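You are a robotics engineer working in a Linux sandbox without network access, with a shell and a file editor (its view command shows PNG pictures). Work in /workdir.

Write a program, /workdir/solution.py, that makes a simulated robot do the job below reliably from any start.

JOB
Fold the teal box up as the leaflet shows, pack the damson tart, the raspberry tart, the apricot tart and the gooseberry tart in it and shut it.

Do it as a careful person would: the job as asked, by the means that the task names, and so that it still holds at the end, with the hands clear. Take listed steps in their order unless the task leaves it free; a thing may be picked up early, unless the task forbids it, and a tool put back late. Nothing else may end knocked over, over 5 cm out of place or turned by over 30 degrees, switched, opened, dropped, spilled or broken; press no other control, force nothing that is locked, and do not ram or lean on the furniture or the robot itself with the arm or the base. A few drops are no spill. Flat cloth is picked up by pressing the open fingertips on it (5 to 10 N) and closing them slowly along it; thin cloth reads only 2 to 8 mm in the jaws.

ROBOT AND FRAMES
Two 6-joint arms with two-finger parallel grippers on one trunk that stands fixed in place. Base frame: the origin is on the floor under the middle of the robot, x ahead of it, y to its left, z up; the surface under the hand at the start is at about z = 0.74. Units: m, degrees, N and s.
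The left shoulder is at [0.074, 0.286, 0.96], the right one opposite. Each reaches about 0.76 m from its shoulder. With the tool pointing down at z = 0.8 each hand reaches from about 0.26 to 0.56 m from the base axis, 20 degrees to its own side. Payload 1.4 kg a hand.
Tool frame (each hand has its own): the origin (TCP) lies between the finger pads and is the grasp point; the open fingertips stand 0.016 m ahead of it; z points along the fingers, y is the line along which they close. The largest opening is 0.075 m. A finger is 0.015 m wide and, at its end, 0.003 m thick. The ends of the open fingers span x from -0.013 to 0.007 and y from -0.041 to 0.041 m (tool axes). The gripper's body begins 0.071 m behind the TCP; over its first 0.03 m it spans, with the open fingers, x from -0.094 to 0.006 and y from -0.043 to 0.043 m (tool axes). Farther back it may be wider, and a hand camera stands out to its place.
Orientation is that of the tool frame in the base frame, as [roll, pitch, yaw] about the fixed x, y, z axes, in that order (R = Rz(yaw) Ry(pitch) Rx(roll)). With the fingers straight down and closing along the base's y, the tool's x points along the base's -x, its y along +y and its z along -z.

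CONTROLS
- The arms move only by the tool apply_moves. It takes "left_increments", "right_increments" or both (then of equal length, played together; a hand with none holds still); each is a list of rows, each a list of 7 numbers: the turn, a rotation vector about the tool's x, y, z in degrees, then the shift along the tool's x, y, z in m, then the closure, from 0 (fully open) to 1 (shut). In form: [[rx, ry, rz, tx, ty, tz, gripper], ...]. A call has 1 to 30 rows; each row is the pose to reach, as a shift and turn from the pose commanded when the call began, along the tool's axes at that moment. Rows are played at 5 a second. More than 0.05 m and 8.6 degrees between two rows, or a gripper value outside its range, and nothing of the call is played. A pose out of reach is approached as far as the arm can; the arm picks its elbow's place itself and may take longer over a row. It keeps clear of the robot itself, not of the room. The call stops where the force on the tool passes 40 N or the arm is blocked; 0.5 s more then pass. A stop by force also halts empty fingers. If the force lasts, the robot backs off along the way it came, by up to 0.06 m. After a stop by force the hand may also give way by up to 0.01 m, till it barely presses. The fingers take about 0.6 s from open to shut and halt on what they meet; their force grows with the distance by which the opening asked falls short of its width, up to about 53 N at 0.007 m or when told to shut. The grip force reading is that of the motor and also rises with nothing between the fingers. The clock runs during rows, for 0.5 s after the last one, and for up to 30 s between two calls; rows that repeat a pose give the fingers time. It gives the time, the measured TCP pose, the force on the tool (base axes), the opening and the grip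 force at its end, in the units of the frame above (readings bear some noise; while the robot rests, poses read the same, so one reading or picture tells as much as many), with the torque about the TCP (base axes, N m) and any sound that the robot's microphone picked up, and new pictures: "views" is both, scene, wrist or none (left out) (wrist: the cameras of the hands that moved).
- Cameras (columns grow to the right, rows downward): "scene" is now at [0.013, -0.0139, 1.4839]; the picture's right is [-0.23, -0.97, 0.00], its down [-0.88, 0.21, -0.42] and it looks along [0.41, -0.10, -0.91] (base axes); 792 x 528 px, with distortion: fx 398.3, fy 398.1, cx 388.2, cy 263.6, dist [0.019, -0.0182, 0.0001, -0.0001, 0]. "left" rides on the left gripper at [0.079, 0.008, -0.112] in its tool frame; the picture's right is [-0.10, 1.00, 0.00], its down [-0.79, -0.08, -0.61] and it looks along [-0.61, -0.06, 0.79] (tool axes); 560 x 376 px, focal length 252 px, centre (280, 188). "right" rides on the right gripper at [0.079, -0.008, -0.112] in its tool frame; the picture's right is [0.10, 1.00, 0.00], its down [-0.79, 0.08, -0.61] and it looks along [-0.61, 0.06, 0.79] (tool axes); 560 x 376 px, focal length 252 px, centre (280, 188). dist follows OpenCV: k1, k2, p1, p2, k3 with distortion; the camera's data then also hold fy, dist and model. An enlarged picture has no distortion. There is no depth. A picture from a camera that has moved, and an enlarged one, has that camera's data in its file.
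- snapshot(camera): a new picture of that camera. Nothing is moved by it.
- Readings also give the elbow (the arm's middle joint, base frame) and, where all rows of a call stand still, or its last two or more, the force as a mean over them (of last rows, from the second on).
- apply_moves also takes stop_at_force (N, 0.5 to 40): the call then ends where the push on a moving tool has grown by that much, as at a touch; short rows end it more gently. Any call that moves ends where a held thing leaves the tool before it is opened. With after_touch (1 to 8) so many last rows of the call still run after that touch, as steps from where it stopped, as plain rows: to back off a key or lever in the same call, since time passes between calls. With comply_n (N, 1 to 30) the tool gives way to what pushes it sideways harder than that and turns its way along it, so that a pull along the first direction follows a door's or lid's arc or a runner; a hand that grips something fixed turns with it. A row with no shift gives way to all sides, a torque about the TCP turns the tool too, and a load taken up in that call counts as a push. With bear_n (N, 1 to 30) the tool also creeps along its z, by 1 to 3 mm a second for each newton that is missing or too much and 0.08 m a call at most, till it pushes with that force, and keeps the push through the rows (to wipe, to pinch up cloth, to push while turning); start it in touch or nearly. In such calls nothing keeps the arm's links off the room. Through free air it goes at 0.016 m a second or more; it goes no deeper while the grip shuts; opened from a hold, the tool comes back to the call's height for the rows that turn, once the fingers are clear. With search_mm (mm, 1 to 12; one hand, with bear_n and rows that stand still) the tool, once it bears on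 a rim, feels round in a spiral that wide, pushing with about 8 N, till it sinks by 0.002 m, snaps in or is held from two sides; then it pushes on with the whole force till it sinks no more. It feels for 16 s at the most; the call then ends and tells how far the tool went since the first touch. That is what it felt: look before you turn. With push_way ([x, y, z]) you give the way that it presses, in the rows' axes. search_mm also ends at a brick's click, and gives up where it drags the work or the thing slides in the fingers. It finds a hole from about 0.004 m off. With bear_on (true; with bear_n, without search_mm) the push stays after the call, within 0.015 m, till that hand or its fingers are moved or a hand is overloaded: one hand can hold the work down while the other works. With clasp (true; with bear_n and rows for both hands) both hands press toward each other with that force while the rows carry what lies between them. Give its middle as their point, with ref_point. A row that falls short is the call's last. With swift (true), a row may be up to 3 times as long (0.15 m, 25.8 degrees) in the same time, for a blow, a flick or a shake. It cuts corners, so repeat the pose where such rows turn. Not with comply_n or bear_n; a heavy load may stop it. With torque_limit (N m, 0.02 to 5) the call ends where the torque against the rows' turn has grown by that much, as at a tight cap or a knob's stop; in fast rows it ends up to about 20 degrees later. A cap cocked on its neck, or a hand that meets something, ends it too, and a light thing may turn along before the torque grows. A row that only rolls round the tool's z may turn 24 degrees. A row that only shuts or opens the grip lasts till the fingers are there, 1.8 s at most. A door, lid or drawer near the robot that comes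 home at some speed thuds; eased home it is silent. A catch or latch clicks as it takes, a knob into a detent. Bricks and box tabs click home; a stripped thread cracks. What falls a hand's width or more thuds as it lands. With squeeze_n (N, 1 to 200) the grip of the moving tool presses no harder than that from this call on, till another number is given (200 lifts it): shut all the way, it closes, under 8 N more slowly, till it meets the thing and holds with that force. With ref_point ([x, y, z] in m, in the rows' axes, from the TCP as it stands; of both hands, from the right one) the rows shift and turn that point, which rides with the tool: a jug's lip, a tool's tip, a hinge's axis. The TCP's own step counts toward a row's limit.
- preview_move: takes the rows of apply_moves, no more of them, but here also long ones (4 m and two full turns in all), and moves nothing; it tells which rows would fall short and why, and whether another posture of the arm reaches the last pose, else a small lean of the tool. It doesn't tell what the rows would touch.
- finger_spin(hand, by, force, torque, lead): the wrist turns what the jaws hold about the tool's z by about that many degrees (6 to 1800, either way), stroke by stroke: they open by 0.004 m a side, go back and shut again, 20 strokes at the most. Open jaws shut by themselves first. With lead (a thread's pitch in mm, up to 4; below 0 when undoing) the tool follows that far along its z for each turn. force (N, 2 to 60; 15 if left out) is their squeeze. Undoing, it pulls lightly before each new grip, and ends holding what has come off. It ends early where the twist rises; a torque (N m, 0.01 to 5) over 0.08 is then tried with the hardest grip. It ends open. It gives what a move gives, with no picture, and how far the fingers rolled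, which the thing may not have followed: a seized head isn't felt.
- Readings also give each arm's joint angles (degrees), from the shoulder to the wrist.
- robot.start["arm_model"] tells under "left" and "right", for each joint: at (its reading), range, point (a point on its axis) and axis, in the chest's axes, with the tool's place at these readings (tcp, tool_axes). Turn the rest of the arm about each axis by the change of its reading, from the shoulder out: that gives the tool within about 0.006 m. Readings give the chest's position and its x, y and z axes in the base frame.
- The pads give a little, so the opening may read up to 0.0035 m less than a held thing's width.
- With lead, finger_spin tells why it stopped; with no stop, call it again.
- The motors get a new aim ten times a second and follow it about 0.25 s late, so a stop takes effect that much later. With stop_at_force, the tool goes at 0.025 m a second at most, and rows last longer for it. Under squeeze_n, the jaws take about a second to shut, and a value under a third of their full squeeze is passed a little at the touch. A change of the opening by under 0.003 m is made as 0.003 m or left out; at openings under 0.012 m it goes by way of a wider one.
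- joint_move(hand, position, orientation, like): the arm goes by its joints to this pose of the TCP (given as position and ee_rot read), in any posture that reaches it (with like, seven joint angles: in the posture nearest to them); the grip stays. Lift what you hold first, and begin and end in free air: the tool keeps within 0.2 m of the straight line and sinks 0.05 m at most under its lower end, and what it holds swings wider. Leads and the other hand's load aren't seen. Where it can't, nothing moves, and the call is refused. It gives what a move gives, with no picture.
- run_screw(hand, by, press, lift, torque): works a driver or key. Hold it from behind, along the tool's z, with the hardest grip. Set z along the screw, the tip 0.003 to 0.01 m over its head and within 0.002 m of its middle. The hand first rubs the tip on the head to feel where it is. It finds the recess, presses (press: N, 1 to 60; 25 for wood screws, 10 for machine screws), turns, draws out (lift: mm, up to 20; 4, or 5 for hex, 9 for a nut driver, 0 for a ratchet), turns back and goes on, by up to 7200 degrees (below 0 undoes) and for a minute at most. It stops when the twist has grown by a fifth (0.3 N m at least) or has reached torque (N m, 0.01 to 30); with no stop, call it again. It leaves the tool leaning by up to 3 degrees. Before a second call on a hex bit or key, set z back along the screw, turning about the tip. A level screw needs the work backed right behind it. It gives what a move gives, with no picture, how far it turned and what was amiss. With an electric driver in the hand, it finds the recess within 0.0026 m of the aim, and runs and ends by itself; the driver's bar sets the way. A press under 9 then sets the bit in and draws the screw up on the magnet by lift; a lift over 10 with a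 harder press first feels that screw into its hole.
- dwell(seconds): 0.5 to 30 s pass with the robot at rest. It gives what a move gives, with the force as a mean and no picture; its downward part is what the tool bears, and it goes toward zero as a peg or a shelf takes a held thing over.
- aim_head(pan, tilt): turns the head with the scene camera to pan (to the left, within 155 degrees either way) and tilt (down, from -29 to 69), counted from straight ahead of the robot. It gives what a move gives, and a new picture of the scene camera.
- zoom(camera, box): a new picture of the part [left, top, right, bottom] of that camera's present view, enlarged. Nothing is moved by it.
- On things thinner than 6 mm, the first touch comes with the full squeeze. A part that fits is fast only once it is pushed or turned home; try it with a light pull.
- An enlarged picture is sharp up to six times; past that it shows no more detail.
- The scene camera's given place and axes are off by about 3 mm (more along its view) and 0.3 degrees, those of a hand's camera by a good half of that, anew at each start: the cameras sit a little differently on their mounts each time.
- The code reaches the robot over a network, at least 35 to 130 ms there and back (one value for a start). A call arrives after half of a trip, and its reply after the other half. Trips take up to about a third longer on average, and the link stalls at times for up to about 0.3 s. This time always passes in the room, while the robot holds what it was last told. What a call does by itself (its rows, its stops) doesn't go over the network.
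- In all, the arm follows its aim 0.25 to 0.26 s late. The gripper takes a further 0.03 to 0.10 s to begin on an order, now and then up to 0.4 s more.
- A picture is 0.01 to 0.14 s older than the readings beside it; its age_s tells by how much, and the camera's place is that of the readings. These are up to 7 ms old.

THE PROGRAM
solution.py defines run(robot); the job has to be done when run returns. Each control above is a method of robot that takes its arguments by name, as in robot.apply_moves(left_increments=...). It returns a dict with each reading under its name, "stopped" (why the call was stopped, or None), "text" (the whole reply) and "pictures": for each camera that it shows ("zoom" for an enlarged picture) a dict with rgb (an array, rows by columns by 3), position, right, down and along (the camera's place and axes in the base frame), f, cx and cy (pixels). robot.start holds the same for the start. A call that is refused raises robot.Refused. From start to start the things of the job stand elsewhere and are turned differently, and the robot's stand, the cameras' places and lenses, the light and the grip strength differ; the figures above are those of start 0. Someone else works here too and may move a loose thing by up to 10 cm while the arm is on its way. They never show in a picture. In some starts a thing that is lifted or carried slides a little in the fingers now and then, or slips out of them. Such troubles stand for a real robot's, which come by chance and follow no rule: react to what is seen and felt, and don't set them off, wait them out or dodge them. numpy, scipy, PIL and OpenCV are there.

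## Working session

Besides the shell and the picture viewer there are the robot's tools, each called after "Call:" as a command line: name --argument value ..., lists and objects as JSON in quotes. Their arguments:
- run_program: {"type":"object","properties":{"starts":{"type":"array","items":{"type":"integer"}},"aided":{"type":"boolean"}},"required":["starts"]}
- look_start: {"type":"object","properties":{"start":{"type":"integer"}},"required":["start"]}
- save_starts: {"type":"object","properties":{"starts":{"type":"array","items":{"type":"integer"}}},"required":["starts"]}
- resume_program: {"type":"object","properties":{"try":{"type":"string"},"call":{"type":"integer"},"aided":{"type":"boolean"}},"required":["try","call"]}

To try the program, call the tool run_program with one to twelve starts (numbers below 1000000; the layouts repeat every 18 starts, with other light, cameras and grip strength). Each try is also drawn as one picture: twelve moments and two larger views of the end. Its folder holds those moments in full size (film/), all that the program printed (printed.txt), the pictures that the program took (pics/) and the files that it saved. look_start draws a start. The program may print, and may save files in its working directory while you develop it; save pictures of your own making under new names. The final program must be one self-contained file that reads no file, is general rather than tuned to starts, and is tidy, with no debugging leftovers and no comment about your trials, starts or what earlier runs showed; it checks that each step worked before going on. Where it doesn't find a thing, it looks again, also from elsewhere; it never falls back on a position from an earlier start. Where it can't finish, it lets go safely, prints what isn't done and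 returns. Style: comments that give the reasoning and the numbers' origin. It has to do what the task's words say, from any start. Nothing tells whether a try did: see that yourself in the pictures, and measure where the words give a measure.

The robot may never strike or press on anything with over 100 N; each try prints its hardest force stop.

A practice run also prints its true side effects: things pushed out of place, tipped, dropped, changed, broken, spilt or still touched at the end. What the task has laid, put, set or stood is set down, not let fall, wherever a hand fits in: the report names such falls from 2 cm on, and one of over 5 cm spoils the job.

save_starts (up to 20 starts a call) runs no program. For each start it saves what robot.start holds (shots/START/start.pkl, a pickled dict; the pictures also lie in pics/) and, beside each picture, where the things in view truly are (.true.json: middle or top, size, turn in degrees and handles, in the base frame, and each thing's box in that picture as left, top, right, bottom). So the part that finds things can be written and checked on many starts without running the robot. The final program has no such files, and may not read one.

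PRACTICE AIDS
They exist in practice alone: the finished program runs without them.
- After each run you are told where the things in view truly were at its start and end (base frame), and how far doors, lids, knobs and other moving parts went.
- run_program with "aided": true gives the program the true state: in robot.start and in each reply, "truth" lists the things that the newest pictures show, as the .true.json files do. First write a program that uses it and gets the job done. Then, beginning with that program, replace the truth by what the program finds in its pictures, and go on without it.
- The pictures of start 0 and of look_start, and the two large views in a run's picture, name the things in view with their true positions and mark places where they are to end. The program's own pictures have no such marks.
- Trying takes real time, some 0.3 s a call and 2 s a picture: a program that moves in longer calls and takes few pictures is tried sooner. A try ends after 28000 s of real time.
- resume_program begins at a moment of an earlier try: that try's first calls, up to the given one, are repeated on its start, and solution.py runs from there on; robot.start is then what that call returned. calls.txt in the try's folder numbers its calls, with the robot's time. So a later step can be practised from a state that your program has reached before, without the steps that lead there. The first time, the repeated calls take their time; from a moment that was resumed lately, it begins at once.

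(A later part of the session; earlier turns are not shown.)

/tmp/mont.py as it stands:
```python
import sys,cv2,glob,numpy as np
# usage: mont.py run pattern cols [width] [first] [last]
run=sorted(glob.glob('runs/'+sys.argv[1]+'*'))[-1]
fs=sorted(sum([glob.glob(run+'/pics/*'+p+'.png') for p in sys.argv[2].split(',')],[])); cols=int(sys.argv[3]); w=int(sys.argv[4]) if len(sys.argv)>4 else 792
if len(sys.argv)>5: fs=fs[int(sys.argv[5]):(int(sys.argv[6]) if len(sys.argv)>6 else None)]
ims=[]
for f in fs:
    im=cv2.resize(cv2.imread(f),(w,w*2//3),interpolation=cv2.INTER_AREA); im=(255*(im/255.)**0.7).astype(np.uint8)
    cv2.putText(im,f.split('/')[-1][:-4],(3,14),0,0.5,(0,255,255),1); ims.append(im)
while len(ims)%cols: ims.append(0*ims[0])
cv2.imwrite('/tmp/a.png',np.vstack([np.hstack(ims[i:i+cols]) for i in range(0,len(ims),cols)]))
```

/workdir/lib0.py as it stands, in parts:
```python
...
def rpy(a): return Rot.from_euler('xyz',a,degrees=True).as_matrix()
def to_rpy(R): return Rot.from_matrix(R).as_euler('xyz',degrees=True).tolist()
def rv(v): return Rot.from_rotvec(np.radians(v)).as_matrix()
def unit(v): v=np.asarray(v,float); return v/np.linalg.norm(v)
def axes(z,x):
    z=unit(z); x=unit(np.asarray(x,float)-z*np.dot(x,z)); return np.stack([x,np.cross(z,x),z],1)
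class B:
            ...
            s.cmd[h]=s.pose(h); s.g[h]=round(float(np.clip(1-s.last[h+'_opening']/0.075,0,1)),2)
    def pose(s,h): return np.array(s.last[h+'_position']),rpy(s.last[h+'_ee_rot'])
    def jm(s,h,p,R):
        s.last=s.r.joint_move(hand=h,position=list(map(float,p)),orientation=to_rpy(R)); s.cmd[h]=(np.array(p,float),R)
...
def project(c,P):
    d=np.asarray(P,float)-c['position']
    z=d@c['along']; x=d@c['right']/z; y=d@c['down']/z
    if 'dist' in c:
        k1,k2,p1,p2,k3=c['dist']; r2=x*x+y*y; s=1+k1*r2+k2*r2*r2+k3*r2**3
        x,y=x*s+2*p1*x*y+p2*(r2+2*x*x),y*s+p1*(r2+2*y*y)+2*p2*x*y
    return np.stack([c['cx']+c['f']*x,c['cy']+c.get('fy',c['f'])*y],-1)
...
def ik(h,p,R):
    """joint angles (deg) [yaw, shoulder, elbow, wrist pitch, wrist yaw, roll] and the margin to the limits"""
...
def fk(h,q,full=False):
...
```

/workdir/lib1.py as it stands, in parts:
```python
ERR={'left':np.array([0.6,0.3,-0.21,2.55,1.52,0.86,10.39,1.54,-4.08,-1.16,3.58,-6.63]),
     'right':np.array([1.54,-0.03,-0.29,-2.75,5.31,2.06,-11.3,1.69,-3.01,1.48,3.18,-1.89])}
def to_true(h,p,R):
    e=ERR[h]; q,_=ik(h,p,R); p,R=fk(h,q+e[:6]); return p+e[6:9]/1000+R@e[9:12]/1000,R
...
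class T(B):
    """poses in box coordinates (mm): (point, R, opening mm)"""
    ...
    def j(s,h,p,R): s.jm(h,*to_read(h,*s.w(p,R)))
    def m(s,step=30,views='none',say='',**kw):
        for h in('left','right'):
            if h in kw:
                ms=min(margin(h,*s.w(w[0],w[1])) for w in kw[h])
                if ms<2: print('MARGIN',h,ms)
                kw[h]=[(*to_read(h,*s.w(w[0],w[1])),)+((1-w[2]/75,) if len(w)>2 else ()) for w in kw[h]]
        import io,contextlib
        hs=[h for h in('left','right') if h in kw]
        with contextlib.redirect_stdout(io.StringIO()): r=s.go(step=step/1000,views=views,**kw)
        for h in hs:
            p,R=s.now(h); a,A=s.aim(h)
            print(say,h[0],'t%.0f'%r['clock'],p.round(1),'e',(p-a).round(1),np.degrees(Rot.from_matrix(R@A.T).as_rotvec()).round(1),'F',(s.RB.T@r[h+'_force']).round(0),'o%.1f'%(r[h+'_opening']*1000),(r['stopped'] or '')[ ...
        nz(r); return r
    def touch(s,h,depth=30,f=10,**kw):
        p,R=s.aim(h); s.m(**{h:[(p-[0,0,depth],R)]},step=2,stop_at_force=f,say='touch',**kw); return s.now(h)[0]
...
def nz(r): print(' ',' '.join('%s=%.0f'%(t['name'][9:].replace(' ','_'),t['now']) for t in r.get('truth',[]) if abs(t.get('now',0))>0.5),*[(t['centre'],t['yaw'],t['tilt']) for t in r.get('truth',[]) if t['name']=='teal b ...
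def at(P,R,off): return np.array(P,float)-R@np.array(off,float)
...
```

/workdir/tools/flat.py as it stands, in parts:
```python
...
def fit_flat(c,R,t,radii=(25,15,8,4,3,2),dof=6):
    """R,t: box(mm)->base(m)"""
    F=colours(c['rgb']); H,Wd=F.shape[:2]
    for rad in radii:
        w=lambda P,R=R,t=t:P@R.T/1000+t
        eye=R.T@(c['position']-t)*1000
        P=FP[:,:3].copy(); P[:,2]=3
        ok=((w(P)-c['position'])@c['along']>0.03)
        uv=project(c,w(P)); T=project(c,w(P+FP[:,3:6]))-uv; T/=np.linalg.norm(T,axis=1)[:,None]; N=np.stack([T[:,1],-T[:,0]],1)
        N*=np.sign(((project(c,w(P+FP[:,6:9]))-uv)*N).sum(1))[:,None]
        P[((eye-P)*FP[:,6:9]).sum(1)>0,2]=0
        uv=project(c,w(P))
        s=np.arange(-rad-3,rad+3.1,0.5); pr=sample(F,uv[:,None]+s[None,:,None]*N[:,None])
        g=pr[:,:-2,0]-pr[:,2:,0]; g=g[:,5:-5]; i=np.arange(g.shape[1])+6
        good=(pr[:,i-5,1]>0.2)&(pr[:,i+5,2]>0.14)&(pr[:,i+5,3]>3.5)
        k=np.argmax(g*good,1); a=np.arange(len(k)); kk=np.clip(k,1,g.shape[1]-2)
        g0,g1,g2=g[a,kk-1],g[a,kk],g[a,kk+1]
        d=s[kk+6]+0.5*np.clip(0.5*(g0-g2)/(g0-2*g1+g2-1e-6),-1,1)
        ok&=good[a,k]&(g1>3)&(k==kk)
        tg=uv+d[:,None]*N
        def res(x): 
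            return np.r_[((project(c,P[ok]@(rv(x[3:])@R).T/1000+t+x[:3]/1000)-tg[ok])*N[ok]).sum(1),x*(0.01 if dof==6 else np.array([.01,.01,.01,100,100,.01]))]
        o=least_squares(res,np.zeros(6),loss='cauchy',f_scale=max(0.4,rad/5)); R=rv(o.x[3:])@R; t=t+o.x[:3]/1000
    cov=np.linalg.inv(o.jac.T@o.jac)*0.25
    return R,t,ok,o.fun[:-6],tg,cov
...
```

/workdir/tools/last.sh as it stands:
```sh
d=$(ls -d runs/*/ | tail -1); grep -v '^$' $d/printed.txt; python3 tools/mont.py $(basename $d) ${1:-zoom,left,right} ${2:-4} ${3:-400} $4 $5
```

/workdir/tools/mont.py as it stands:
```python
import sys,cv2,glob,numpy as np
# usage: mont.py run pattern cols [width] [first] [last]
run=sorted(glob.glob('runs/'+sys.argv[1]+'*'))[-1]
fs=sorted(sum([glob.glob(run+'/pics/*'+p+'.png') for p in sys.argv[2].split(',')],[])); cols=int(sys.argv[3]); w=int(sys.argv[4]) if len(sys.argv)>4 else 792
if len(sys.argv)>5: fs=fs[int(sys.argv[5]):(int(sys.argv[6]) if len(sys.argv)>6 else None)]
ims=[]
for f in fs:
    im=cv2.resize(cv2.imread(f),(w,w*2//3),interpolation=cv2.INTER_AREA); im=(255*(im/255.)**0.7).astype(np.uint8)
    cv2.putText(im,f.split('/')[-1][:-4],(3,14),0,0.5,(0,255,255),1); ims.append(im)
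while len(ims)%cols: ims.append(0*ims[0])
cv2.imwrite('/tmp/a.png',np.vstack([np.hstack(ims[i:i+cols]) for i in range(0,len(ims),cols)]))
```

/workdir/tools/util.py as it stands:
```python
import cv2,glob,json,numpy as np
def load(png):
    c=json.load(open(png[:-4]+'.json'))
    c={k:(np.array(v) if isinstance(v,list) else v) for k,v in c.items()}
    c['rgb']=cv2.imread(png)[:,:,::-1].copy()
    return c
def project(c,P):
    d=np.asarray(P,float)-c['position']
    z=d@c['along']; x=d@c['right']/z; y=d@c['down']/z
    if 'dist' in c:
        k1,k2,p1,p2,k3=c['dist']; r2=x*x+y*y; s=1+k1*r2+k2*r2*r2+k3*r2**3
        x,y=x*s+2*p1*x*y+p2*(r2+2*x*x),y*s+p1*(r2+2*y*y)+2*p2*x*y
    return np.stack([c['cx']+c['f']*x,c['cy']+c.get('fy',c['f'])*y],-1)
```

View /tmp/a.png

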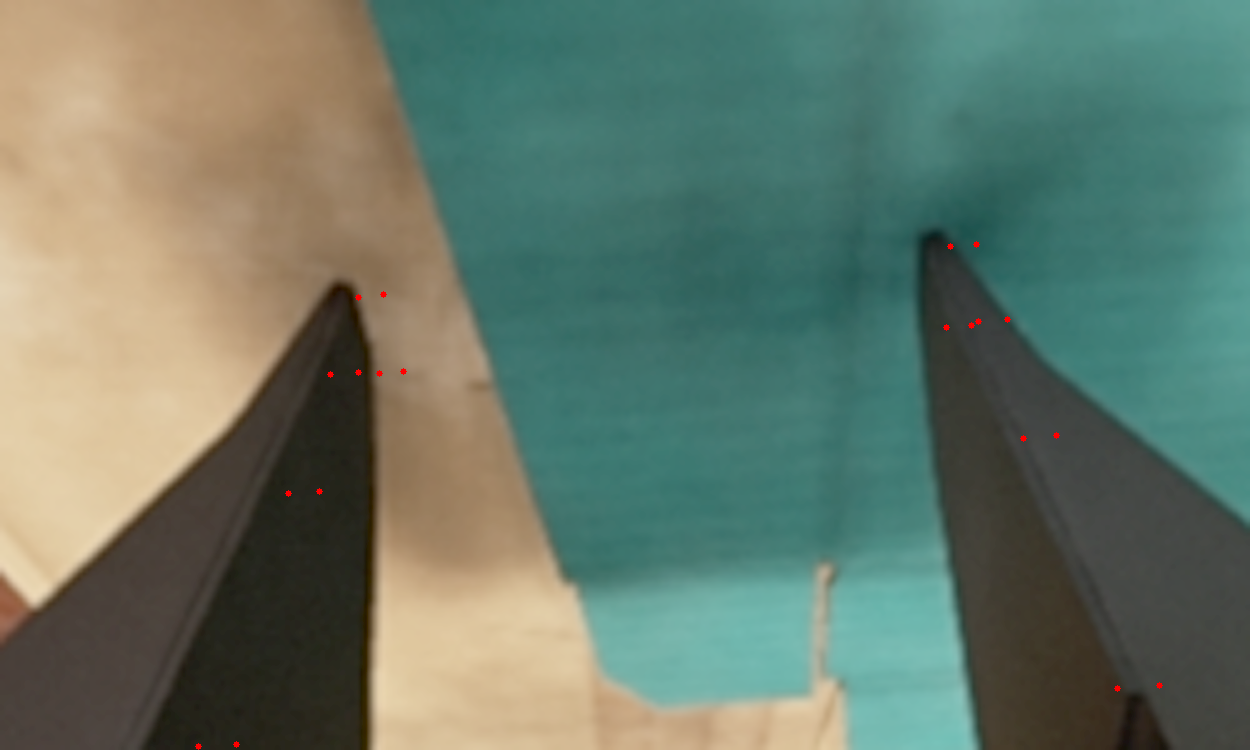

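```bash
cd /workdir
cat > /tmp/b.py <<'E'
__name__='x'
exec(open('tools/flat.py').read()); exec(open('lib1.py').read())
c=load('runs/005_start2/pics/010_zoom.png')
p,R=to_true('left',np.array([.3804,.05,.9802]),rpy([-93.4, 34.7, -179.8]))
s=0.25
Zz,X=np.meshgrid(np.arange(-290,40,s),np.arange(-130,110,s))
P=p+np.stack([X,0*X,Zz],-1)@R.T/1000
uv=project(c,P).astype(np.float32)
out=cv2.remap(c['rgb'],uv[...,0],uv[...,1],cv2.INTER_CUBIC)[:,:,::-1].copy()
for z in range(-280,40,20):
    u=int((z+290)/s); cv2.putText(out,str(z),(u-12,14),0,0.4,(0,0,255))
    for x in range(-120,110,20): cv2.circle(out,(u,int((x+130)/s)),2,(0,0,255),-1)
for x in range(-120,110,20): cv2.putText(out,str(x),(2,int((x+130)/s)+4),0,0.4,(0,0,255))
cv2.imwrite('/tmp/a.png',out)
import pickle
for i in range(0,18,3):
  st=pickle.load(open(f'shots/{i}/start.pkl','rb'))
  for h in('left','right'):
    c=st['pictures'][h]; Rt=rpy(st[h+'_ee_rot']); print(h,Rt.T@(c['position']-st[h+'_position'])*1000,np.array(to_rpy(Rt.T@np.stack([c['right'],c['down'],c['along']],1))),c['f'],c['rgb'].shape,'dist' in c,end=' | ')
  print(st['pictures']['scene']['f'],st['pictures']['scene']['rgb'].shape)
E
python3 /tmp/b.py
```

```text
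left [  79.9    6.  -111.7] [-37.7   0.1  95.6] 251.7 (376, 560, 3) False | right [  77.3   -8.8 -112.6] [-37.7   0.1  84.4] 251.7 (376, 560, 3) False | 398.3 (528, 792, 3)
left [  79.7    6.1 -111.9] [-37.7   0.   95.7] 251.7 (376, 560, 3) False | right [  77.3   -8.7 -112.6] [-37.7   0.1  84.5] 251.7 (376, 560, 3) False | 333.6 (528, 792, 3)
left [  79.4    5.7 -111.6] [-37.8   0.   95.5] 251.7 (376, 560, 3) False | right [  77.6   -8.5 -112.6] [-37.8   0.   84.4] 251.7 (376, 560, 3) False | 340.9 (528, 792, 3)
left [  79.9    6.2 -111.4] [-37.8  -0.   95.6] 251.7 (376, 560, 3) False | right [  77.6   -8.8 -112.4] [-37.8  -0.1  84.4] 251.7 (376, 560, 3) False | 396.2 (528, 792, 3)
left [  79.8    6.  -112. ] [-37.8  -0.1  95.6] 251.7 (376, 560, 3) False | right [  77.4   -8.9 -112.4] [-37.7  -0.1  84.4] 251.7 (376, 560, 3) False | 368.2 (528, 792, 3)
left [  79.6    5.9 -111.8] [-37.7   0.1  95.6] 251.7 (376, 560, 3) False | right [  76.9   -8.5 -112.5] [-37.8   0.1  84.4] 251.7 (376, 560, 3) False | 417.9 (528, 792, 3)
```

View /tmp/a.png

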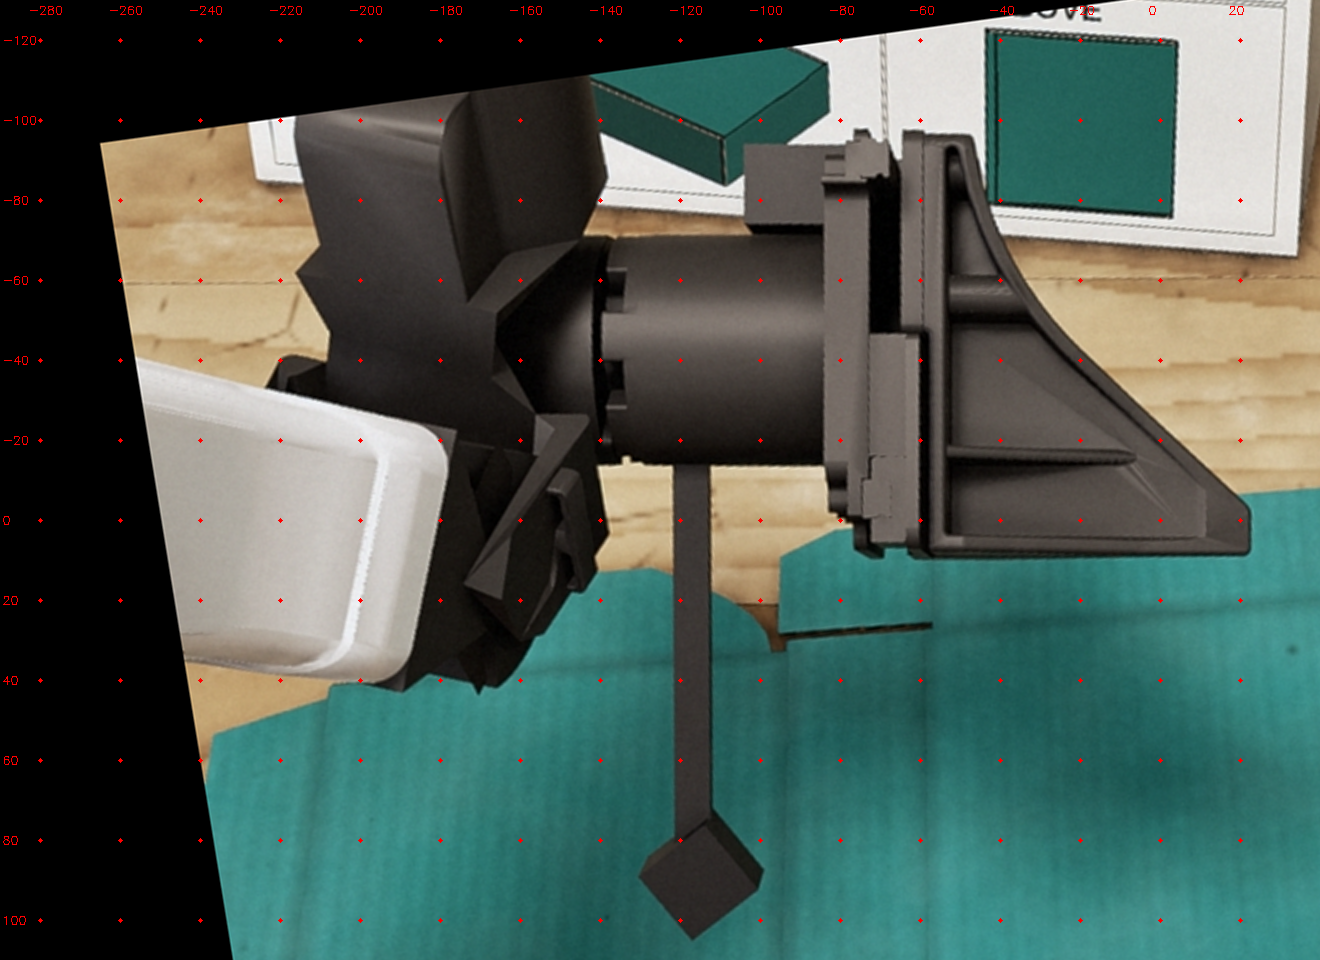

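```bash
cd /workdir; cat > /tmp/b.py <<'E'
__name__='x'
exec(open('tools/flat.py').read()); exec(open('lib1.py').read())
import pickle
from scipy.optimize import least_squares
from scipy.ndimage import map_coordinates
np.set_printoptions(precision=2,suppress=True,linewidth=200)
# finger edges: list of points (x, outward y from the pad, z), tangent
def edges(g):
    t0,t1,zk,t2,xf,kf=g
    E=[]
    def line(a,b,n):
        a,b=np.array(a,float),np.array(b,float)
        for u in (np.arange(n)+.5)/n: E.append([*(a+(b-a)*u),*unit(b-a)])
    line((6,t0+(t1-t0)*.12,16+(zk-16)*.12),(6,t1,zk+0),10)
    line((6,t1+(t2-t1)*.1,zk+(-50-zk)*.1),(6,t2,-50),14)
    line((xf-kf*2,0,14),(xf-kf*36,0,-20),12)
    line((6,0.8,16),(6,t0-0.8,16),2)
    return np.array(E)
def cam_of(st,h):
    c=st['pictures'][h]; Rt=rpy(st[h+'_ee_rot'])
    return dict(position=Rt.T@(c['position']-st[h+'_position'])*1000,right=Rt.T@c['right'],down=Rt.T@c['down'],along=Rt.T@c['along'],f=c['f'],cx=c['cx'],cy=c['cy'],rgb=c['rgb'])
cams=[cam_of(pickle.load(open(f'shots/{i}/start.pkl','rb')),h) for h in('left','right') for i in range(18)]
def pts(g,o=75):
    E=edges(g); out=[]
    for s in(1,-1): out.append(np.c_[E[:,0],s*(E[:,1]+o/2),E[:,2],E[:,3],s*E[:,4],E[:,5],np.full(len(E),s)])
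    return np.vstack(out)
g=np.array([3,7,-10,22,-5.5,0.9]); offs=np.zeros((36,3))
sign=np.r_[np.ones(24),-np.ones(12),-np.ones(2)]; sign=np.r_[sign,-sign]
for rad in(10,7,4,2,2):
    obs=[]
    for c,o in zip(cams,offs):
        E=pts(g); uv=project(c,E[:,:3]-o); T=project(c,E[:,:3]+E[:,3:6]-o)-uv; T/=np.linalg.norm(T,axis=1)[:,None]; N=np.c_[T[:,1],-T[:,0]]*sign[:,None]
        L=cv2.GaussianBlur(c['rgb'].astype(np.float32).mean(2),(0,0),.7)
        s=np.arange(-rad-1,rad+1.1,.25); q=uv[:,None]+s[None,:,None]*N[:,None]; pr=map_coordinates(L,[q[...,1],q[...,0]],order=1)
        gr=pr[:,8:]-pr[:,:-8]; k=gr.argmax(1); ok=gr.max(1)>25
        obs.append((uv+s[k+4,None]*N,N,ok))
    def res(x):
        E=pts(x[:6])[:,:3]; O=x[6:].reshape(36,3)
        return np.concatenate([((project(c,E-o)-t)*N).sum(1)[ok] for c,o,(t,N,ok) in zip(cams,O,obs)]+[O.ravel()*.05,(x[:6]-g)*.01])
    o=least_squares(res,np.r_[g,offs.ravel()],loss='soft_l1',f_scale=.4); g=o.x[:6]; offs=o.x[6:].reshape(36,3)
    print(g,np.median(abs(o.fun)),np.mean([k[2].mean() for k in obs]))
print(np.c_[offs[:18],offs[18:]]); print(offs[:18].mean(0),offs[18:].mean(0),offs.std(0))
c=cams[2]; im=cv2.resize(c['rgb'][130:330,80:480,::-1],None,fx=3,fy=3,interpolation=cv2.INTER_CUBIC); im=(255*(im/255)**.6).astype(np.uint8)
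for u in project(c,pts(g)[:,:3]-offs[2]): cv2.circle(im,tuple(map(int,(u+.5-[80,130])*3)),2,(0,0,255),-1)
cv2.imwrite('/tmp/a.png',im)
E
python3 /tmp/b.py
```

```text
[  1.56   6.79 -13.82  21.93  -5.88   0.67] 0.160870984175022 0.8753654970760234
[  2.19   6.85 -10.07  23.55  -8.21   0.72] 0.1449197168524145 0.9108187134502924
[  1.2    6.51 -13.71  21.58  -7.21   0.69] 0.14710597634958722 0.8728070175438595
[  1.85   6.75 -11.61  22.79  -7.54   0.71] 0.13053743581454075 0.8910818713450291
[  1.44   6.63 -13.11  21.99  -7.28   0.69] 0.13916489527312043 0.8680555555555556
[[-1.87  3.72  0.38  2.69  1.68 -1.75]
 [-2.01  0.86  0.19  0.11  2.4   0.93]
 [-2.74  3.31 -1.68  0.04  2.58  0.41]
 [-2.76  0.13  0.33 -1.75  1.37  1.25]
 [-1.85  4.26  0.39 -0.47  2.26  0.29]
 [-4.03  5.46  1.24 -2.89 -0.59  0.7 ]
 [-1.92  2.17 -1.95  0.18  1.19  0.67]
 [-1.78  1.65  2.05 -0.73 -0.35  1.61]
 [-3.06  2.36  0.78  0.97  1.04 -1.65]
 [-1.4   2.58 -0.28 -2.92  1.79  1.23]
 [-2.67  2.5   0.3   1.54  1.79 -1.75]
 [-2.29  1.66 -0.19 -0.24  1.46  1.29]
 [-1.95  5.01 -0.7   2.11  1.75  1.19]
 [-3.13  1.14 -0.36 -1.19  3.43  1.33]
 [-3.28  3.06 -1.99  2.32  2.05 -3.61]
 [-1.61  4.2  -2.98  1.47  1.04  1.81]
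 [-1.51  0.45 -2.56  1.7   1.5  -1.73]
 [-2.3   2.25 -0.88 -2.45  2.01 -0.47]]
[-2.34  2.6  -0.44] [0.03 1.58 0.1 ] [1.77 1.33 1.44]
```

View /tmp/a.png

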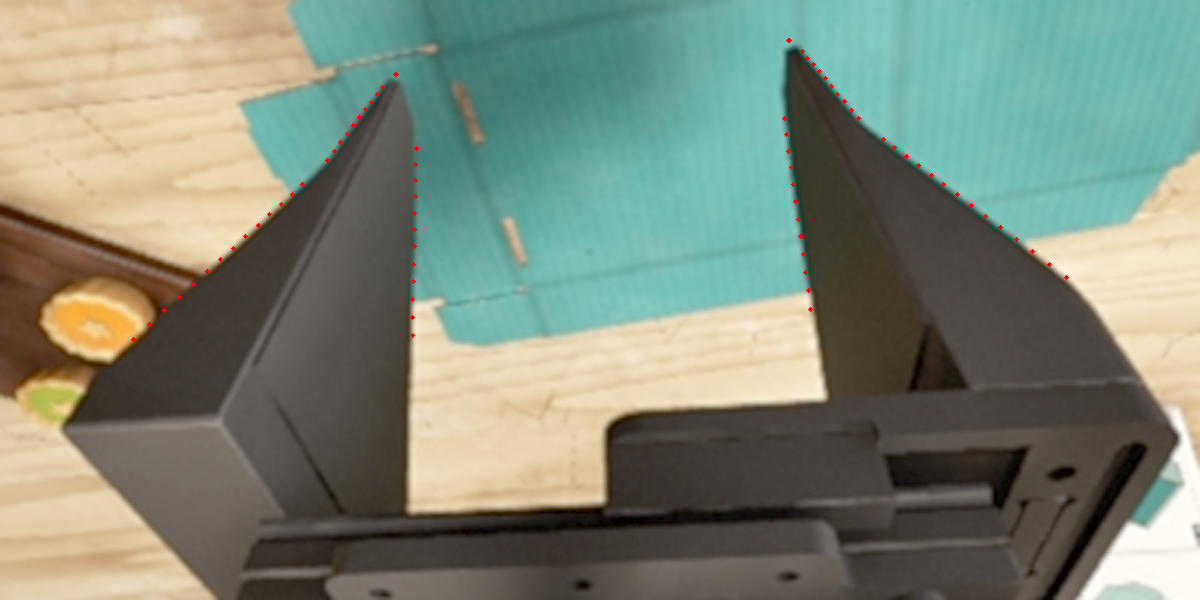

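```bash
cd /workdir; cp /tmp/b.py tools/fingerfit0.py; python3 - <<'E'
s=open('lib1.py').read()
s=s.replace("-1.16,3.58,-6.63","0.3,0.3,-4.9").replace("1.48,3.18,-1.89","1.5,0.6,-2.3")
s=s.replace("        nz(r); return r","""            LOG.append((h,ik(h,*s.cmd[h])[0],ik(h,*s.pose(h))[0],r[h+'_force'],r[h+'_wrist_torque'],r['stopped']))
        nz(r); return r""")+"LOG=[]\n"
open('lib1.py','w').write(s)
E
cat > exp.py <<'E'
import pickle
def run(robot):
    b=T(robot,[.435,.0583,.74],5.62)
    for h,P,R in (('left',[-160,30,0],axes([0.1,-0.2,-1],[-1,1,0])),('right',[0,-30,3],axes([0.2,0.2,-1],[-1,-1,0]))):
        p=at(P,R,[6,0,16]); home=b.cmd[h]
        b.j(h,p+80*Z,R); b.m(**{h:[(p+10*Z,R,0)]*3})
        q=b.touch(h); print('dz',q-p)
        for d in ([0,0,-2],[0,0,-4],[5,0,-4],[10,0,-4],[0,0,-4],[-5,0,-4],[-10,0,-4],[0,0,-4],[0,5,-4],[0,10,-4],[0,0,-4],[0,-10,-4],[0,-20,-4],[0,-30,-4],[0,-30,10]):
            b.m(**{h:[(q+d,R)]},say=str(d))
        b.m(**{h:[(p+80*Z,R)]}); b.jm(h,*home)
    pickle.dump(LOG,open('log.pkl','wb'))
    print('\n'*1500)
E
cat lib0.py lib1.py exp.py > solution.py
```

```text
(no output)
```

Call:
resume_program --try "003_start2" --call 2 --aided true

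```text
start 2: the program ran to its end; ended at 47 s after 40 calls; force stops 0; side effects: none; picture: runs/014_start2/film.png
truly, at the start (base frame, m): teal box middle [0.435, 0.058, 0.741], turned 6.0 degrees; damson tart middle [0.435, -0.321, 0.761], turned -39.0 degrees; teal box inside top [0.435, 0.06, 0.743], turned 6.0 degrees; raspberry tart middle [0.501, -0.374, 0.761], turned -16.0 degrees; apricot tart middle [0.492, -0.251, 0.761], turned 7.0 degrees; gooseberry tart middle [0.557, -0.304, 0.761], turned 30.0 degrees; teal box left side middle [0.33, 0.048, 0.741], turned to 0.0 degrees (shut 90.0, open 0.0); teal box left front ear middle [0.341, -0.064, 0.741], turned to -0.0 degrees (shut 90.0, open 0.0); teal box left back ear middle [0.319, 0.158, 0.741], turned to 0.0 degrees (shut 90.0, open 0.0); teal box front wall middle [0.446, -0.052, 0.741], turned to -0.0 degrees (shut 90.0, open 0.0); teal box back wall middle [0.424, 0.169, 0.741], turned to -0.0 degrees (shut 90.0, open 0.0); cooling board middle [0.496, -0.312, 0.746], turned -39.0 degrees; teal box wall top middle [0.448, -0.079, 0.741], turned to -0.0 degrees (shut 90.0, open 0.0); teal box inner wall middle [0.451, -0.106, 0.741], turned to 0.0 degrees (shut 90.0, open 0.0); teal box left lid wing middle [0.319, 0.268, 0.741], turned to 0.0 degrees (shut 90.0, open 0.0); teal box right side middle [0.54, 0.069, 0.741], turned to 0.0 degrees (shut 90.0, open 0.0)
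truly, at the end (base frame, m): teal box middle [0.438, 0.045, 0.742], turned 6.0 degrees; damson tart middle [0.435, -0.321, 0.761], turned -39.0 degrees; teal box inside top [0.438, 0.046, 0.743], turned 6.0 degrees; raspberry tart middle [0.501, -0.374, 0.761], turned -16.0 degrees; apricot tart middle [0.492, -0.251, 0.761], turned 7.0 degrees; gooseberry tart middle [0.557, -0.304, 0.761], turned 30.0 degrees; teal box lid flap middle [0.407, 0.36, 0.741], turned to 0.0 degrees (shut 90.0, open 0.0); teal box left lid wing middle [0.322, 0.254, 0.742], turned to 0.0 degrees (shut 90.0, open 0.0); cooling board middle [0.496, -0.312, 0.746], turned -39.0 degrees
truly, parts that move: teal box left side turns from 90 (shut) to 0 (open) degrees: 0 at the start, 0 to 0 on the way, 0 at the end; teal box left front ear turns from 90 (shut) to 0 (open) degrees: -0 at the start, -0 to -0 on the way, 0 at the end; teal box left back ear turns from 90 (shut) to 0 (open) degrees: 0 at the start, 0 to 0 on the way, 0 at the end; teal box front wall turns from 90 (shut) to 0 (open) degrees: -0 at the start, -0 to -0 on the way, 0 at the end; teal box back wall turns from 90 (shut) to 0 (open) degrees: -0 at the start, -0 to -0 on the way, 0 at the end; teal box wall top turns from 90 (shut) to 0 (open) degrees: -0 at the start, -0 to -0 on the way, -0 at the end; teal box inner wall turns from 90 (shut) to 0 (open) degrees: 0 at the start, 0 to 0 on the way, -0 at the end; teal box left lid wing turns from 90 (shut) to 0 (open) degrees: 0 at the start, 0 to 0 on the way, 0 at the end
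.1 -26.7  20. ] e [-2.2 -3.1  2.6] [-0.5  0.2  0.1] F [-6. -5.  5.] o0.0     ([0.435, 0.058, 0.741], 6.0, 0)
[0, 10, -4] r t39 [ -0.4 -24.4  20. ] e [-2.4 -5.8  2.6] [-1.4  0.1  0.1] F [-4. -5.  4.] o0.0     ([0.435, 0.059, 0.741], 6.0, 0)
[0, 0, -4] r t40 [  1.9 -27.8  20.5] e [-0.1  0.9  3.1] [ 0.1 -0.3 -0.1] F [8. 6. 2.] o0.0     ([0.435, 0.06, 0.741], 6.0, 0)
[0, -10, -4] r t41 [  2.9 -30.   20. ] e [0.8 8.6 2.6] [ 1.8 -0.3 -0. ] F [4. 6. 4.] o0.0     ([0.435, 0.059, 0.741], 6.0, 0)
[0, -20, -4] r t42 [  4.4 -38.4  20. ] e [ 2.4 10.2  2.6] [ 2.2 -0.5  0. ] F [4. 5. 3.] o0.0     ([0.437, 0.053, 0.741], 6.0, 0)
[0, -30, -4] r t43 [  5.2 -49.3  19.9] e [3.2 9.3 2.4] [ 2.5 -0.6  0.1] F [4. 5. 2.] o0.0     ([0.438, 0.046, 0.742], 6.0, 0)
[0, -30, 10] r t44 [  1.1 -57.   30.1] e [-0.9  1.6 -1.3] [ 0.6  0.3 -0.2] F [ 8.  5. -4.] o0.0     ([0.438, 0.045, 0.742], 6.0, 0)
 r t45 [ -0.7 -30.9  97.3] e [-1.7 -1.9 -2.8] [-0.1  0.1  0.2] F [-2. -2. -2.] o0.0     ([0.438, 0.045, 0.742], 6.0, 0)
```

```bash
cd /workdir; grep -v '^$' runs/014*/printed.txt | cut -c1-150; cat > /tmp/c.py <<'E'
exec(open('lib0.py').read())
import pickle,glob
np.set_printoptions(precision=2,suppress=True,linewidth=200)
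L=pickle.load(open(glob.glob('runs/014*/log.pkl')[0],'rb'))
for hh in('left','right'):
  A=[];Bq=[]
  for h,qc,q,F,T,st in L:
    if h!=hh or st: continue
    p,R,P,ax=fk(h,q,True)
    tau=np.array([ax[j]@(np.cross(p-P[j],F)+T) for j in range(6)])
    A.append(np.radians(q-qc)); Bq.append(tau)
  A=np.array(A);Bq=np.array(Bq)
  for j in range(6):
    k=np.polyfit(A[:,j],Bq[:,j],1); print(hh,j,k,np.corrcoef(A[:,j],Bq[:,j])[0,1].round(2),Bq[:,j].std().round(2))
E
python3 /tmp/c.py
```

```text
 l t7 [-156.4   29.3   29.3] e [1.  0.3 2.5] [0.2 0.1 0.1] F [ 0. -2.  0.] o0.0     ([0.435, 0.058, 0.741], 6.0, 0)
touch l t9 [-157.1   29.8   19.1] e [0. 0. 0.] [0. 0. 0.] F [ 0. -1.  3.] o0.0 in row 7 (left hand): the force on the tool changed     ([0.435, 0.058,
dz [0.2 0.8 2.2]
[0, 0, -2] l t10 [-157.2   29.9   18.6] e [-0.1  0.1  1.5] [0.1 0.  0.1] F [-2.  2.  8.] o0.0     ([0.435, 0.058, 0.741], 6.0, 0)
[0, 0, -4] l t11 [-157.6   29.8   18. ] e [-0.5 -0.   2.9] [ 0.3  0.2 -0. ] F [-3.  4. 14.] o0.0     ([0.435, 0.058, 0.741], 6.0, 0)
[5, 0, -4] l t12 [-156.2   30.5   17.9] e [-4.1  0.7  2.8] [0.1 1.1 0.1] F [-1.  1. 12.] o0.0     ([0.435, 0.058, 0.741], 6.0, 0)
[10, 0, -4] l t13 [-155.1   30.9   17.7] e [-8.   1.1  2.6] [0.2 2.3 0.2] F [-6.  3. 12.] o0.0     ([0.435, 0.058, 0.741], 6.0, 0)
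[0, 0, -4] l t14 [-157.8   29.4   18. ] e [-0.7 -0.4  2.9] [-0.1  0.7 -0.1] F [ 3. -0. 12.] o0.0     ([0.435, 0.058, 0.741], 6.0, 0)
[-5, 0, -4] l t14 [-159.2   29.    17.9] e [ 3.  -0.8  2.8] [ 0.1 -0.2 -0.1] F [ 2.  1. 16.] o0.0     ([0.435, 0.058, 0.741], 6.0, 0)
[-10, 0, -4] l t15 [-160.1   28.7   18.2] e [ 7.  -1.1  3.1] [-0.  -1.7 -0.1] F [ 3.  1. 15.] o0.0     ([0.435, 0.058, 0.741], 6.0, 0)
[0, 0, -4] l t16 [-157.2   30.1   18.1] e [-0.1  0.3  3. ] [ 0.1 -0.   0.2] F [-3.  4. 14.] o0.0     ([0.435, 0.058, 0.741], 6.0, 0)
[0, 5, -4] l t17 [-157.2   30.8   17.9] e [-0.1 -4.1  2.8] [-0.6  0.1  0.1] F [ 1. -1. 14.] o0.0     ([0.435, 0.058, 0.741], 6.0, 0)
[0, 10, -4] l t18 [-156.8   31.9   17.9] e [ 0.3 -7.9  2.8] [-1.9  0.3  0.2] F [-1. -3. 12.] o0.0     ([0.435, 0.058, 0.741], 6.0, 0)
[0, 0, -4] l t19 [-158.5   29.4   18. ] e [-1.4 -0.4  2.9] [0.  0.3 0. ] F [-2.  4. 16.] o0.0     ([0.435, 0.058, 0.741], 6.0, 0)
[0, -10, -4] l t20 [-158.7   27.6   17.9] e [-1.6  7.8  2.8] [ 2.2  0.2 -0.1] F [-1.  5. 17.] o0.0     ([0.435, 0.058, 0.741], 6.0, 0)
[0, -20, -4] l t20 [-159.    26.3   17.6] e [-1.9 16.5  2.5] [ 4.4 -0.1 -0.3] F [-2.  8. 18.] o0.0     ([0.435, 0.058, 0.741], 6.0, 0)
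[0, -30, -4] l t21 [-159.2   24.6   17.8] e [-2.1 24.8  2.7] [ 6.6 -0.4 -0.6] F [-0. 10. 15.] o0.0     ([0.435, 0.058, 0.741], 6.0, 0)
[0, -30, 10] l t22 [-158.2    3.9   28.6] e [-1.   4.  -0.5] [ 1.1 -0.2 -0.3] F [ 1. -0. -1.] o0.0     ([0.435, 0.058, 0.741], 6.0, 0)
 l t23 [-157.7   29.8   94.5] e [-0.4  0.7 -2.3] [-0.1 -0.2  0.2] F [ 3. -3. -2.] o0.0     ([0.435, 0.058, 0.741], 6.0, 0)
 r t29 [  2.1 -27.8  30.8] e [1.1 1.2 0.8] [-0.   0.   0.1] F [-4. -2.  0.] o0.0     ([0.435, 0.058, 0.741], 6.0, 0)
touch r t31 [  2.  -28.6  21.4] e [0. 0. 0.] [0. 0. 0.] F [-4. -2.  1.] o0.0 in row 8 (right hand): the force on the tool changed    ([0.435, 0.058, 0
dz [1.  0.4 1.4]
[0, 0, -2] r t32 [  2.  -29.2  20.5] e [-0.  -0.6  1.1] [-0.  0.  0.] F [1. 0. 2.] o0.0     ([0.435, 0.058, 0.741], 6.0, 0)
[0, 0, -4] r t33 [  1.3 -28.3  20. ] e [-0.8  0.3  2.6] [-0.  0.  0.] F [4. 3. 6.] o0.0     ([0.435, 0.058, 0.741], 6.0, 0)
[5, 0, -4] r t34 [  2.7 -29.7  19.9] e [-4.4 -1.1  2.5] [-0.2  0.7 -0.1] F [-6. -2.  5.] o0.0     ([0.435, 0.058, 0.741], 6.0, 0)
[10, 0, -4] r t34 [  4.3 -29.9  19.9] e [-7.8 -1.3  2.5] [-0.1  1.5 -0.2] F [-10.  -3.   3.] o0.0     ([0.436, 0.059, 0.741], 6.0, 0)
[0, 0, -4] r t35 [  2.4 -27.6  20.6] e [0.4 1.1 3.2] [ 0.6 -0.2  0.1] F [6. 4. 4.] o0.0     ([0.436, 0.059, 0.741], 6.0, 0)
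[-5, 0, -4] r t36 [  1.6 -27.1  20.8] e [4.6 1.5 3.3] [ 0.8 -1.2  0.1] F [10.  4.  1.] o0.0     ([0.436, 0.059, 0.741], 6.0, 0)
[-10, 0, -4] r t37 [ -0.8 -27.6  20.6] e [7.2 1.  3.1] [ 0.9 -1.9  0.2] F [6. 3. 1.] o0.0     ([0.435, 0.058, 0.741], 6.0, 0)
[0, 0, -4] r t38 [  1.3 -29.3  19.9] e [-0.8 -0.7  2.5] [-0.1 -0.3  0. ] F [-10.  -6.   4.] o0.0     ([0.435, 0.058, 0.741], 6.0, 0)
[0, 5, -4] r t39 [ -0.1 -26.7  20. ] e [-2.2 -3.1  2.6] [-0.5  0.2  0.1] F [-6. -5.  5.] o0.0     ([0.435, 0.058, 0.741], 6.0, 0)
[0, 10, -4] r t39 [ -0.4 -24.4  20. ] e [-2.4 -5.8  2.6] [-1.4  0.1  0.1] F [-4. -5.  4.] o0.0     ([0.435, 0.059, 0.741], 6.0, 0)
[0, 0, -4] r t40 [  1.9 -27.8  20.5] e [-0.1  0.9  3.1] [ 0.1 -0.3 -0.1] F [8. 6. 2.] o0.0     ([0.435, 0.06, 0.741], 6.0, 0)
[0, -10, -4] r t41 [  2.9 -30.   20. ] e [0.8 8.6 2.6] [ 1.8 -0.3 -0. ] F [4. 6. 4.] o0.0     ([0.435, 0.059, 0.741], 6.0, 0)
[0, -20, -4] r t42 [  4.4 -38.4  20. ] e [ 2.4 10.2  2.6] [ 2.2 -0.5  0. ] F [4. 5. 3.] o0.0     ([0.437, 0.053, 0.741], 6.0, 0)
[0, -30, -4] r t43 [  5.2 -49.3  19.9] e [3.2 9.3 2.4] [ 2.5 -0.6  0.1] F [4. 5. 2.] o0.0     ([0.438, 0.046, 0.742], 6.0, 0)
[0, -30, 10] r t44 [  1.1 -57.   30.1] e [-0.9  1.6 -1.3] [ 0.6  0.3 -0.2] F [ 8.  5. -4.] o0.0     ([0.438, 0.045, 0.742], 6.0, 0)
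 r t45 [ -0.7 -30.9  97.3] e [-1.7 -1.9 -2.8] [-0.1  0.1  0.2] F [-2. -2. -2.] o0.0     ([0.438, 0.045, 0.742], 6.0, 0)
left 0 [162.57  -0.26] 0.59 0.6
left 1 [350.86  -0.82] 0.62 1.53
left 2 [108.38  -0.59] 0.39 1.39
left 3 [27.77 -0.18] 0.84 0.94
left 4 [13.91 -0.05] 0.92 0.34
left 5 [14.06  0.01] 0.94 0.13
right 0 [209.51   0.05] 0.76 0.65
right 1 [ 0.21 -1.42] 0.0 1.5
right 2 [75.44 -1.55] 0.34 2.27
right 3 [70.5   0.05] 0.64 1.77
right 4 [14.3  -0.01] 0.73 0.23
right 5 [ 9.72 -0.01] 0.56 0.11
```

```bash
cd /workdir
cat > exp.py <<'E'
def arc(r,a,hx=-81.5): return np.array([hx-r*np.cos(np.radians(a)),0,1.5+r*np.sin(np.radians(a))])
def run(robot):
    b=T(robot,[.435,.0583,.74],5.62)
    Rr=axes([0.2,0.3,-1],[-1,-0.5,0]); pr=at([45,-50,3],Rr,[6,0,16])
    R=rv([0,-22,0])@axes([0,-0.2,-1],[0,1,0]); off=[6,2.5,16]; Y=np.array([0,35,0])
    p=at([-136,35,0],R,off)
    b.j('left',p+80*Z,R); b.j('right',pr+80*Z,Rr)
    b.m(left=[(p+10*Z,R,0)]*3,right=[(pr+10*Z,Rr,0)])
    q=b.touch('right'); b.m(right=[(q-6*Z,Rr)])
    q=b.touch('left'); dz=q[2]-p[2]; print('dz',dz); d=Y+dz*Z
    for x,z in ((-128,0.5),(-120,0.5),(-114,0.5),(-114,3),(-114,6),(-113,10),(-110,16),(-105,22),(-95,28),(-82,32)):
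        b.m(left=[(at([x,0,z]+d,R,off),R)],say=str((x,z)),views='wrist' if z in(3,16,32) else 'none')
    b.m(left=[(at([-135,0,32]+d,R,off),R)],say='back')
    b.m(left=[(at([-135,0,32]+d,R,off),R)]*10,say='back',views='wrist')
    print('\n'*1500)
E
cat lib0.py lib1.py exp.py > solution.py
```

```text
(no output)
```

Call:
resume_program --try "003_start2" --call 2 --aided true

```text
start 2: the program ran to its end; ended at 26 s after 18 calls; force stops 0; side effects: sr box is still touched; picture: runs/015_start2/film.png
truly, at the start (base frame, m): teal box middle [0.435, 0.058, 0.741], turned 6.0 degrees; damson tart middle [0.435, -0.321, 0.761], turned -39.0 degrees; teal box inside top [0.435, 0.06, 0.743], turned 6.0 degrees; raspberry tart middle [0.501, -0.374, 0.761], turned -16.0 degrees; apricot tart middle [0.492, -0.251, 0.761], turned 7.0 degrees; gooseberry tart middle [0.557, -0.304, 0.761], turned 30.0 degrees; teal box left side middle [0.33, 0.048, 0.741], turned to 0.0 degrees (shut 90.0, open 0.0); teal box left front ear middle [0.341, -0.064, 0.741], turned to -0.0 degrees (shut 90.0, open 0.0); teal box left back ear middle [0.319, 0.158, 0.741], turned to 0.0 degrees (shut 90.0, open 0.0); teal box front wall middle [0.446, -0.052, 0.741], turned to -0.0 degrees (shut 90.0, open 0.0); teal box back wall middle [0.424, 0.169, 0.741], turned to -0.0 degrees (shut 90.0, open 0.0); cooling board middle [0.496, -0.312, 0.746], turned -39.0 degrees; teal box wall top middle [0.448, -0.079, 0.741], turned to -0.0 degrees (shut 90.0, open 0.0); teal box inner wall middle [0.451, -0.106, 0.741], turned to 0.0 degrees (shut 90.0, open 0.0); teal box left lid wing middle [0.319, 0.268, 0.741], turned to 0.0 degrees (shut 90.0,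 open 0.0); teal box right side middle [0.54, 0.069, 0.741], turned to 0.0 degrees (shut 90.0, open 0.0)
truly, at the end (base frame, m): teal box middle [0.438, 0.06, 0.742], turned 4.0 degrees; damson tart middle [0.435, -0.321, 0.761], turned -39.0 degrees; teal box inside top [0.438, 0.062, 0.743], turned 4.0 degrees; raspberry tart middle [0.501, -0.374, 0.761], turned -16.0 degrees; apricot tart middle [0.492, -0.251, 0.761], turned 7.0 degrees; gooseberry tart middle [0.557, -0.304, 0.761], turned 30.0 degrees; teal box left side middle [0.333, 0.053, 0.742], turned to -0.0 degrees (shut 90.0, open 0.0); teal box front wall middle [0.446, -0.05, 0.742], turned to 0.0 degrees (shut 90.0, open 0.0); teal box right side middle [0.544, 0.068, 0.742], turned to 0.0 degrees (shut 90.0, open 0.0); teal box right front ear middle [0.551, -0.045, 0.742], turned to 0.0 degrees (shut 90.0, open 0.0); teal box wall top middle [0.448, -0.078, 0.742], turned to -0.0 degrees (shut 90.0, open 0.0); teal box left back ear middle [0.325, 0.163, 0.742], turned to 0.0 degrees (shut 90.0, open 0.0); teal box inner wall middle [0.45, -0.105, 0.742], turned to -0.0 degrees (shut 90.0, open 0.0); teal box left front ear middle [0.341, -0.059, 0.742], turned to 0.0 degrees (shut 90.0, open 0.0); teal box back wall middle [0.43, 0.171, 0.742], turned to -0.0 degrees (shut 90.0, open 0.0); teal box right back ear middle [0.536, 0.177, 0.742], turned to 0.0 degrees (shut 90.0, open 0.0)
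truly, parts that move: teal box left side turns from 90 (shut) to 0 (open) degrees: 0 at the start, 0 to 0 on the way, -0 at the end; teal box left front ear turns from 90 (shut) to 0 (open) degrees: -0 at the start, -0 to -0 on the way, 0 at the end; teal box left back ear turns from 90 (shut) to 0 (open) degrees: 0 at the start, 0 to 0 on the way, 0 at the end; teal box front wall turns from 90 (shut) to 0 (open) degrees: -0 at the start, -0 to -0 on the way, 0 at the end; teal box back wall turns from 90 (shut) to 0 (open) degrees: -0 at the start, -0 to -0 on the way, -0 at the end; teal box wall top turns from 90 (shut) to 0 (open) degrees: -0 at the start, -0 to -0 on the way, -0 at the end; teal box inner wall turns from 90 (shut) to 0 (open) degrees: 0 at the start, 0 to 0 on the way, -0 at the end; teal box left lid wing turns from 90 (shut) to 0 (open) degrees: 0 at the start, 0 to 0 on the way, 0 at the end
    2.1  -6. ] [ 0.1  4.8 -0. ] F [-11.  -1.  11.] o0.0     ([0.435, 0.058, 0.741], 6.0, 0)
(-113, 10) l t19 [-126.2   34.2   25.2] e [-4.6  2.  -3.5] [ 0.3  1.4 -0.1] F [ 0. -2. -4.] o0.0     ([0.438, 0.06, 0.742], 4.0, 0)
(-110, 16) l t20 [-120.    30.2   33.4] e [-1.4 -2.  -1.3] [-0.4  0.4 -0.2] F [-1. -0. -3.] o0.0     ([0.438, 0.06, 0.742], 4.0, 0)
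(-105, 22) l t21 [-114.6   30.6   38.8] e [-1.  -1.7 -1.9] [-0.3  0.3 -0.2] F [-2.  2. -0.] o0.0     ([0.438, 0.06, 0.742], 4.0, 0)
(-95, 28) l t22 [-103.8   30.3   45.4] e [-0.2 -1.9 -1.3] [-0.2  0.3 -0.1] F [ 0.  0. -2.] o0.0     ([0.438, 0.06, 0.742], 4.0, 0)
(-82, 32) l t22 [-91.   31.6  51.1] e [-0.3 -0.7  0.5] [-0.2  0.4 -0.1] F [-2.  3.  1.] o0.0     ([0.438, 0.06, 0.742], 4.0, 0)
back l t23 [-145.6   34.3   48.8] e [-1.9  2.1 -1.9] [ 0.   0.1 -0.2] F [ 1. -4. -1.] o0.0     ([0.438, 0.06, 0.742], 4.0, 0)
back l t26 [-145.7   34.3   48.7] e [-2.   2.1 -2. ] [ 0.   0.2 -0.2] F [ 1. -3. -2.] o0.0     ([0.438, 0.06, 0.742], 4.0, 0)
```

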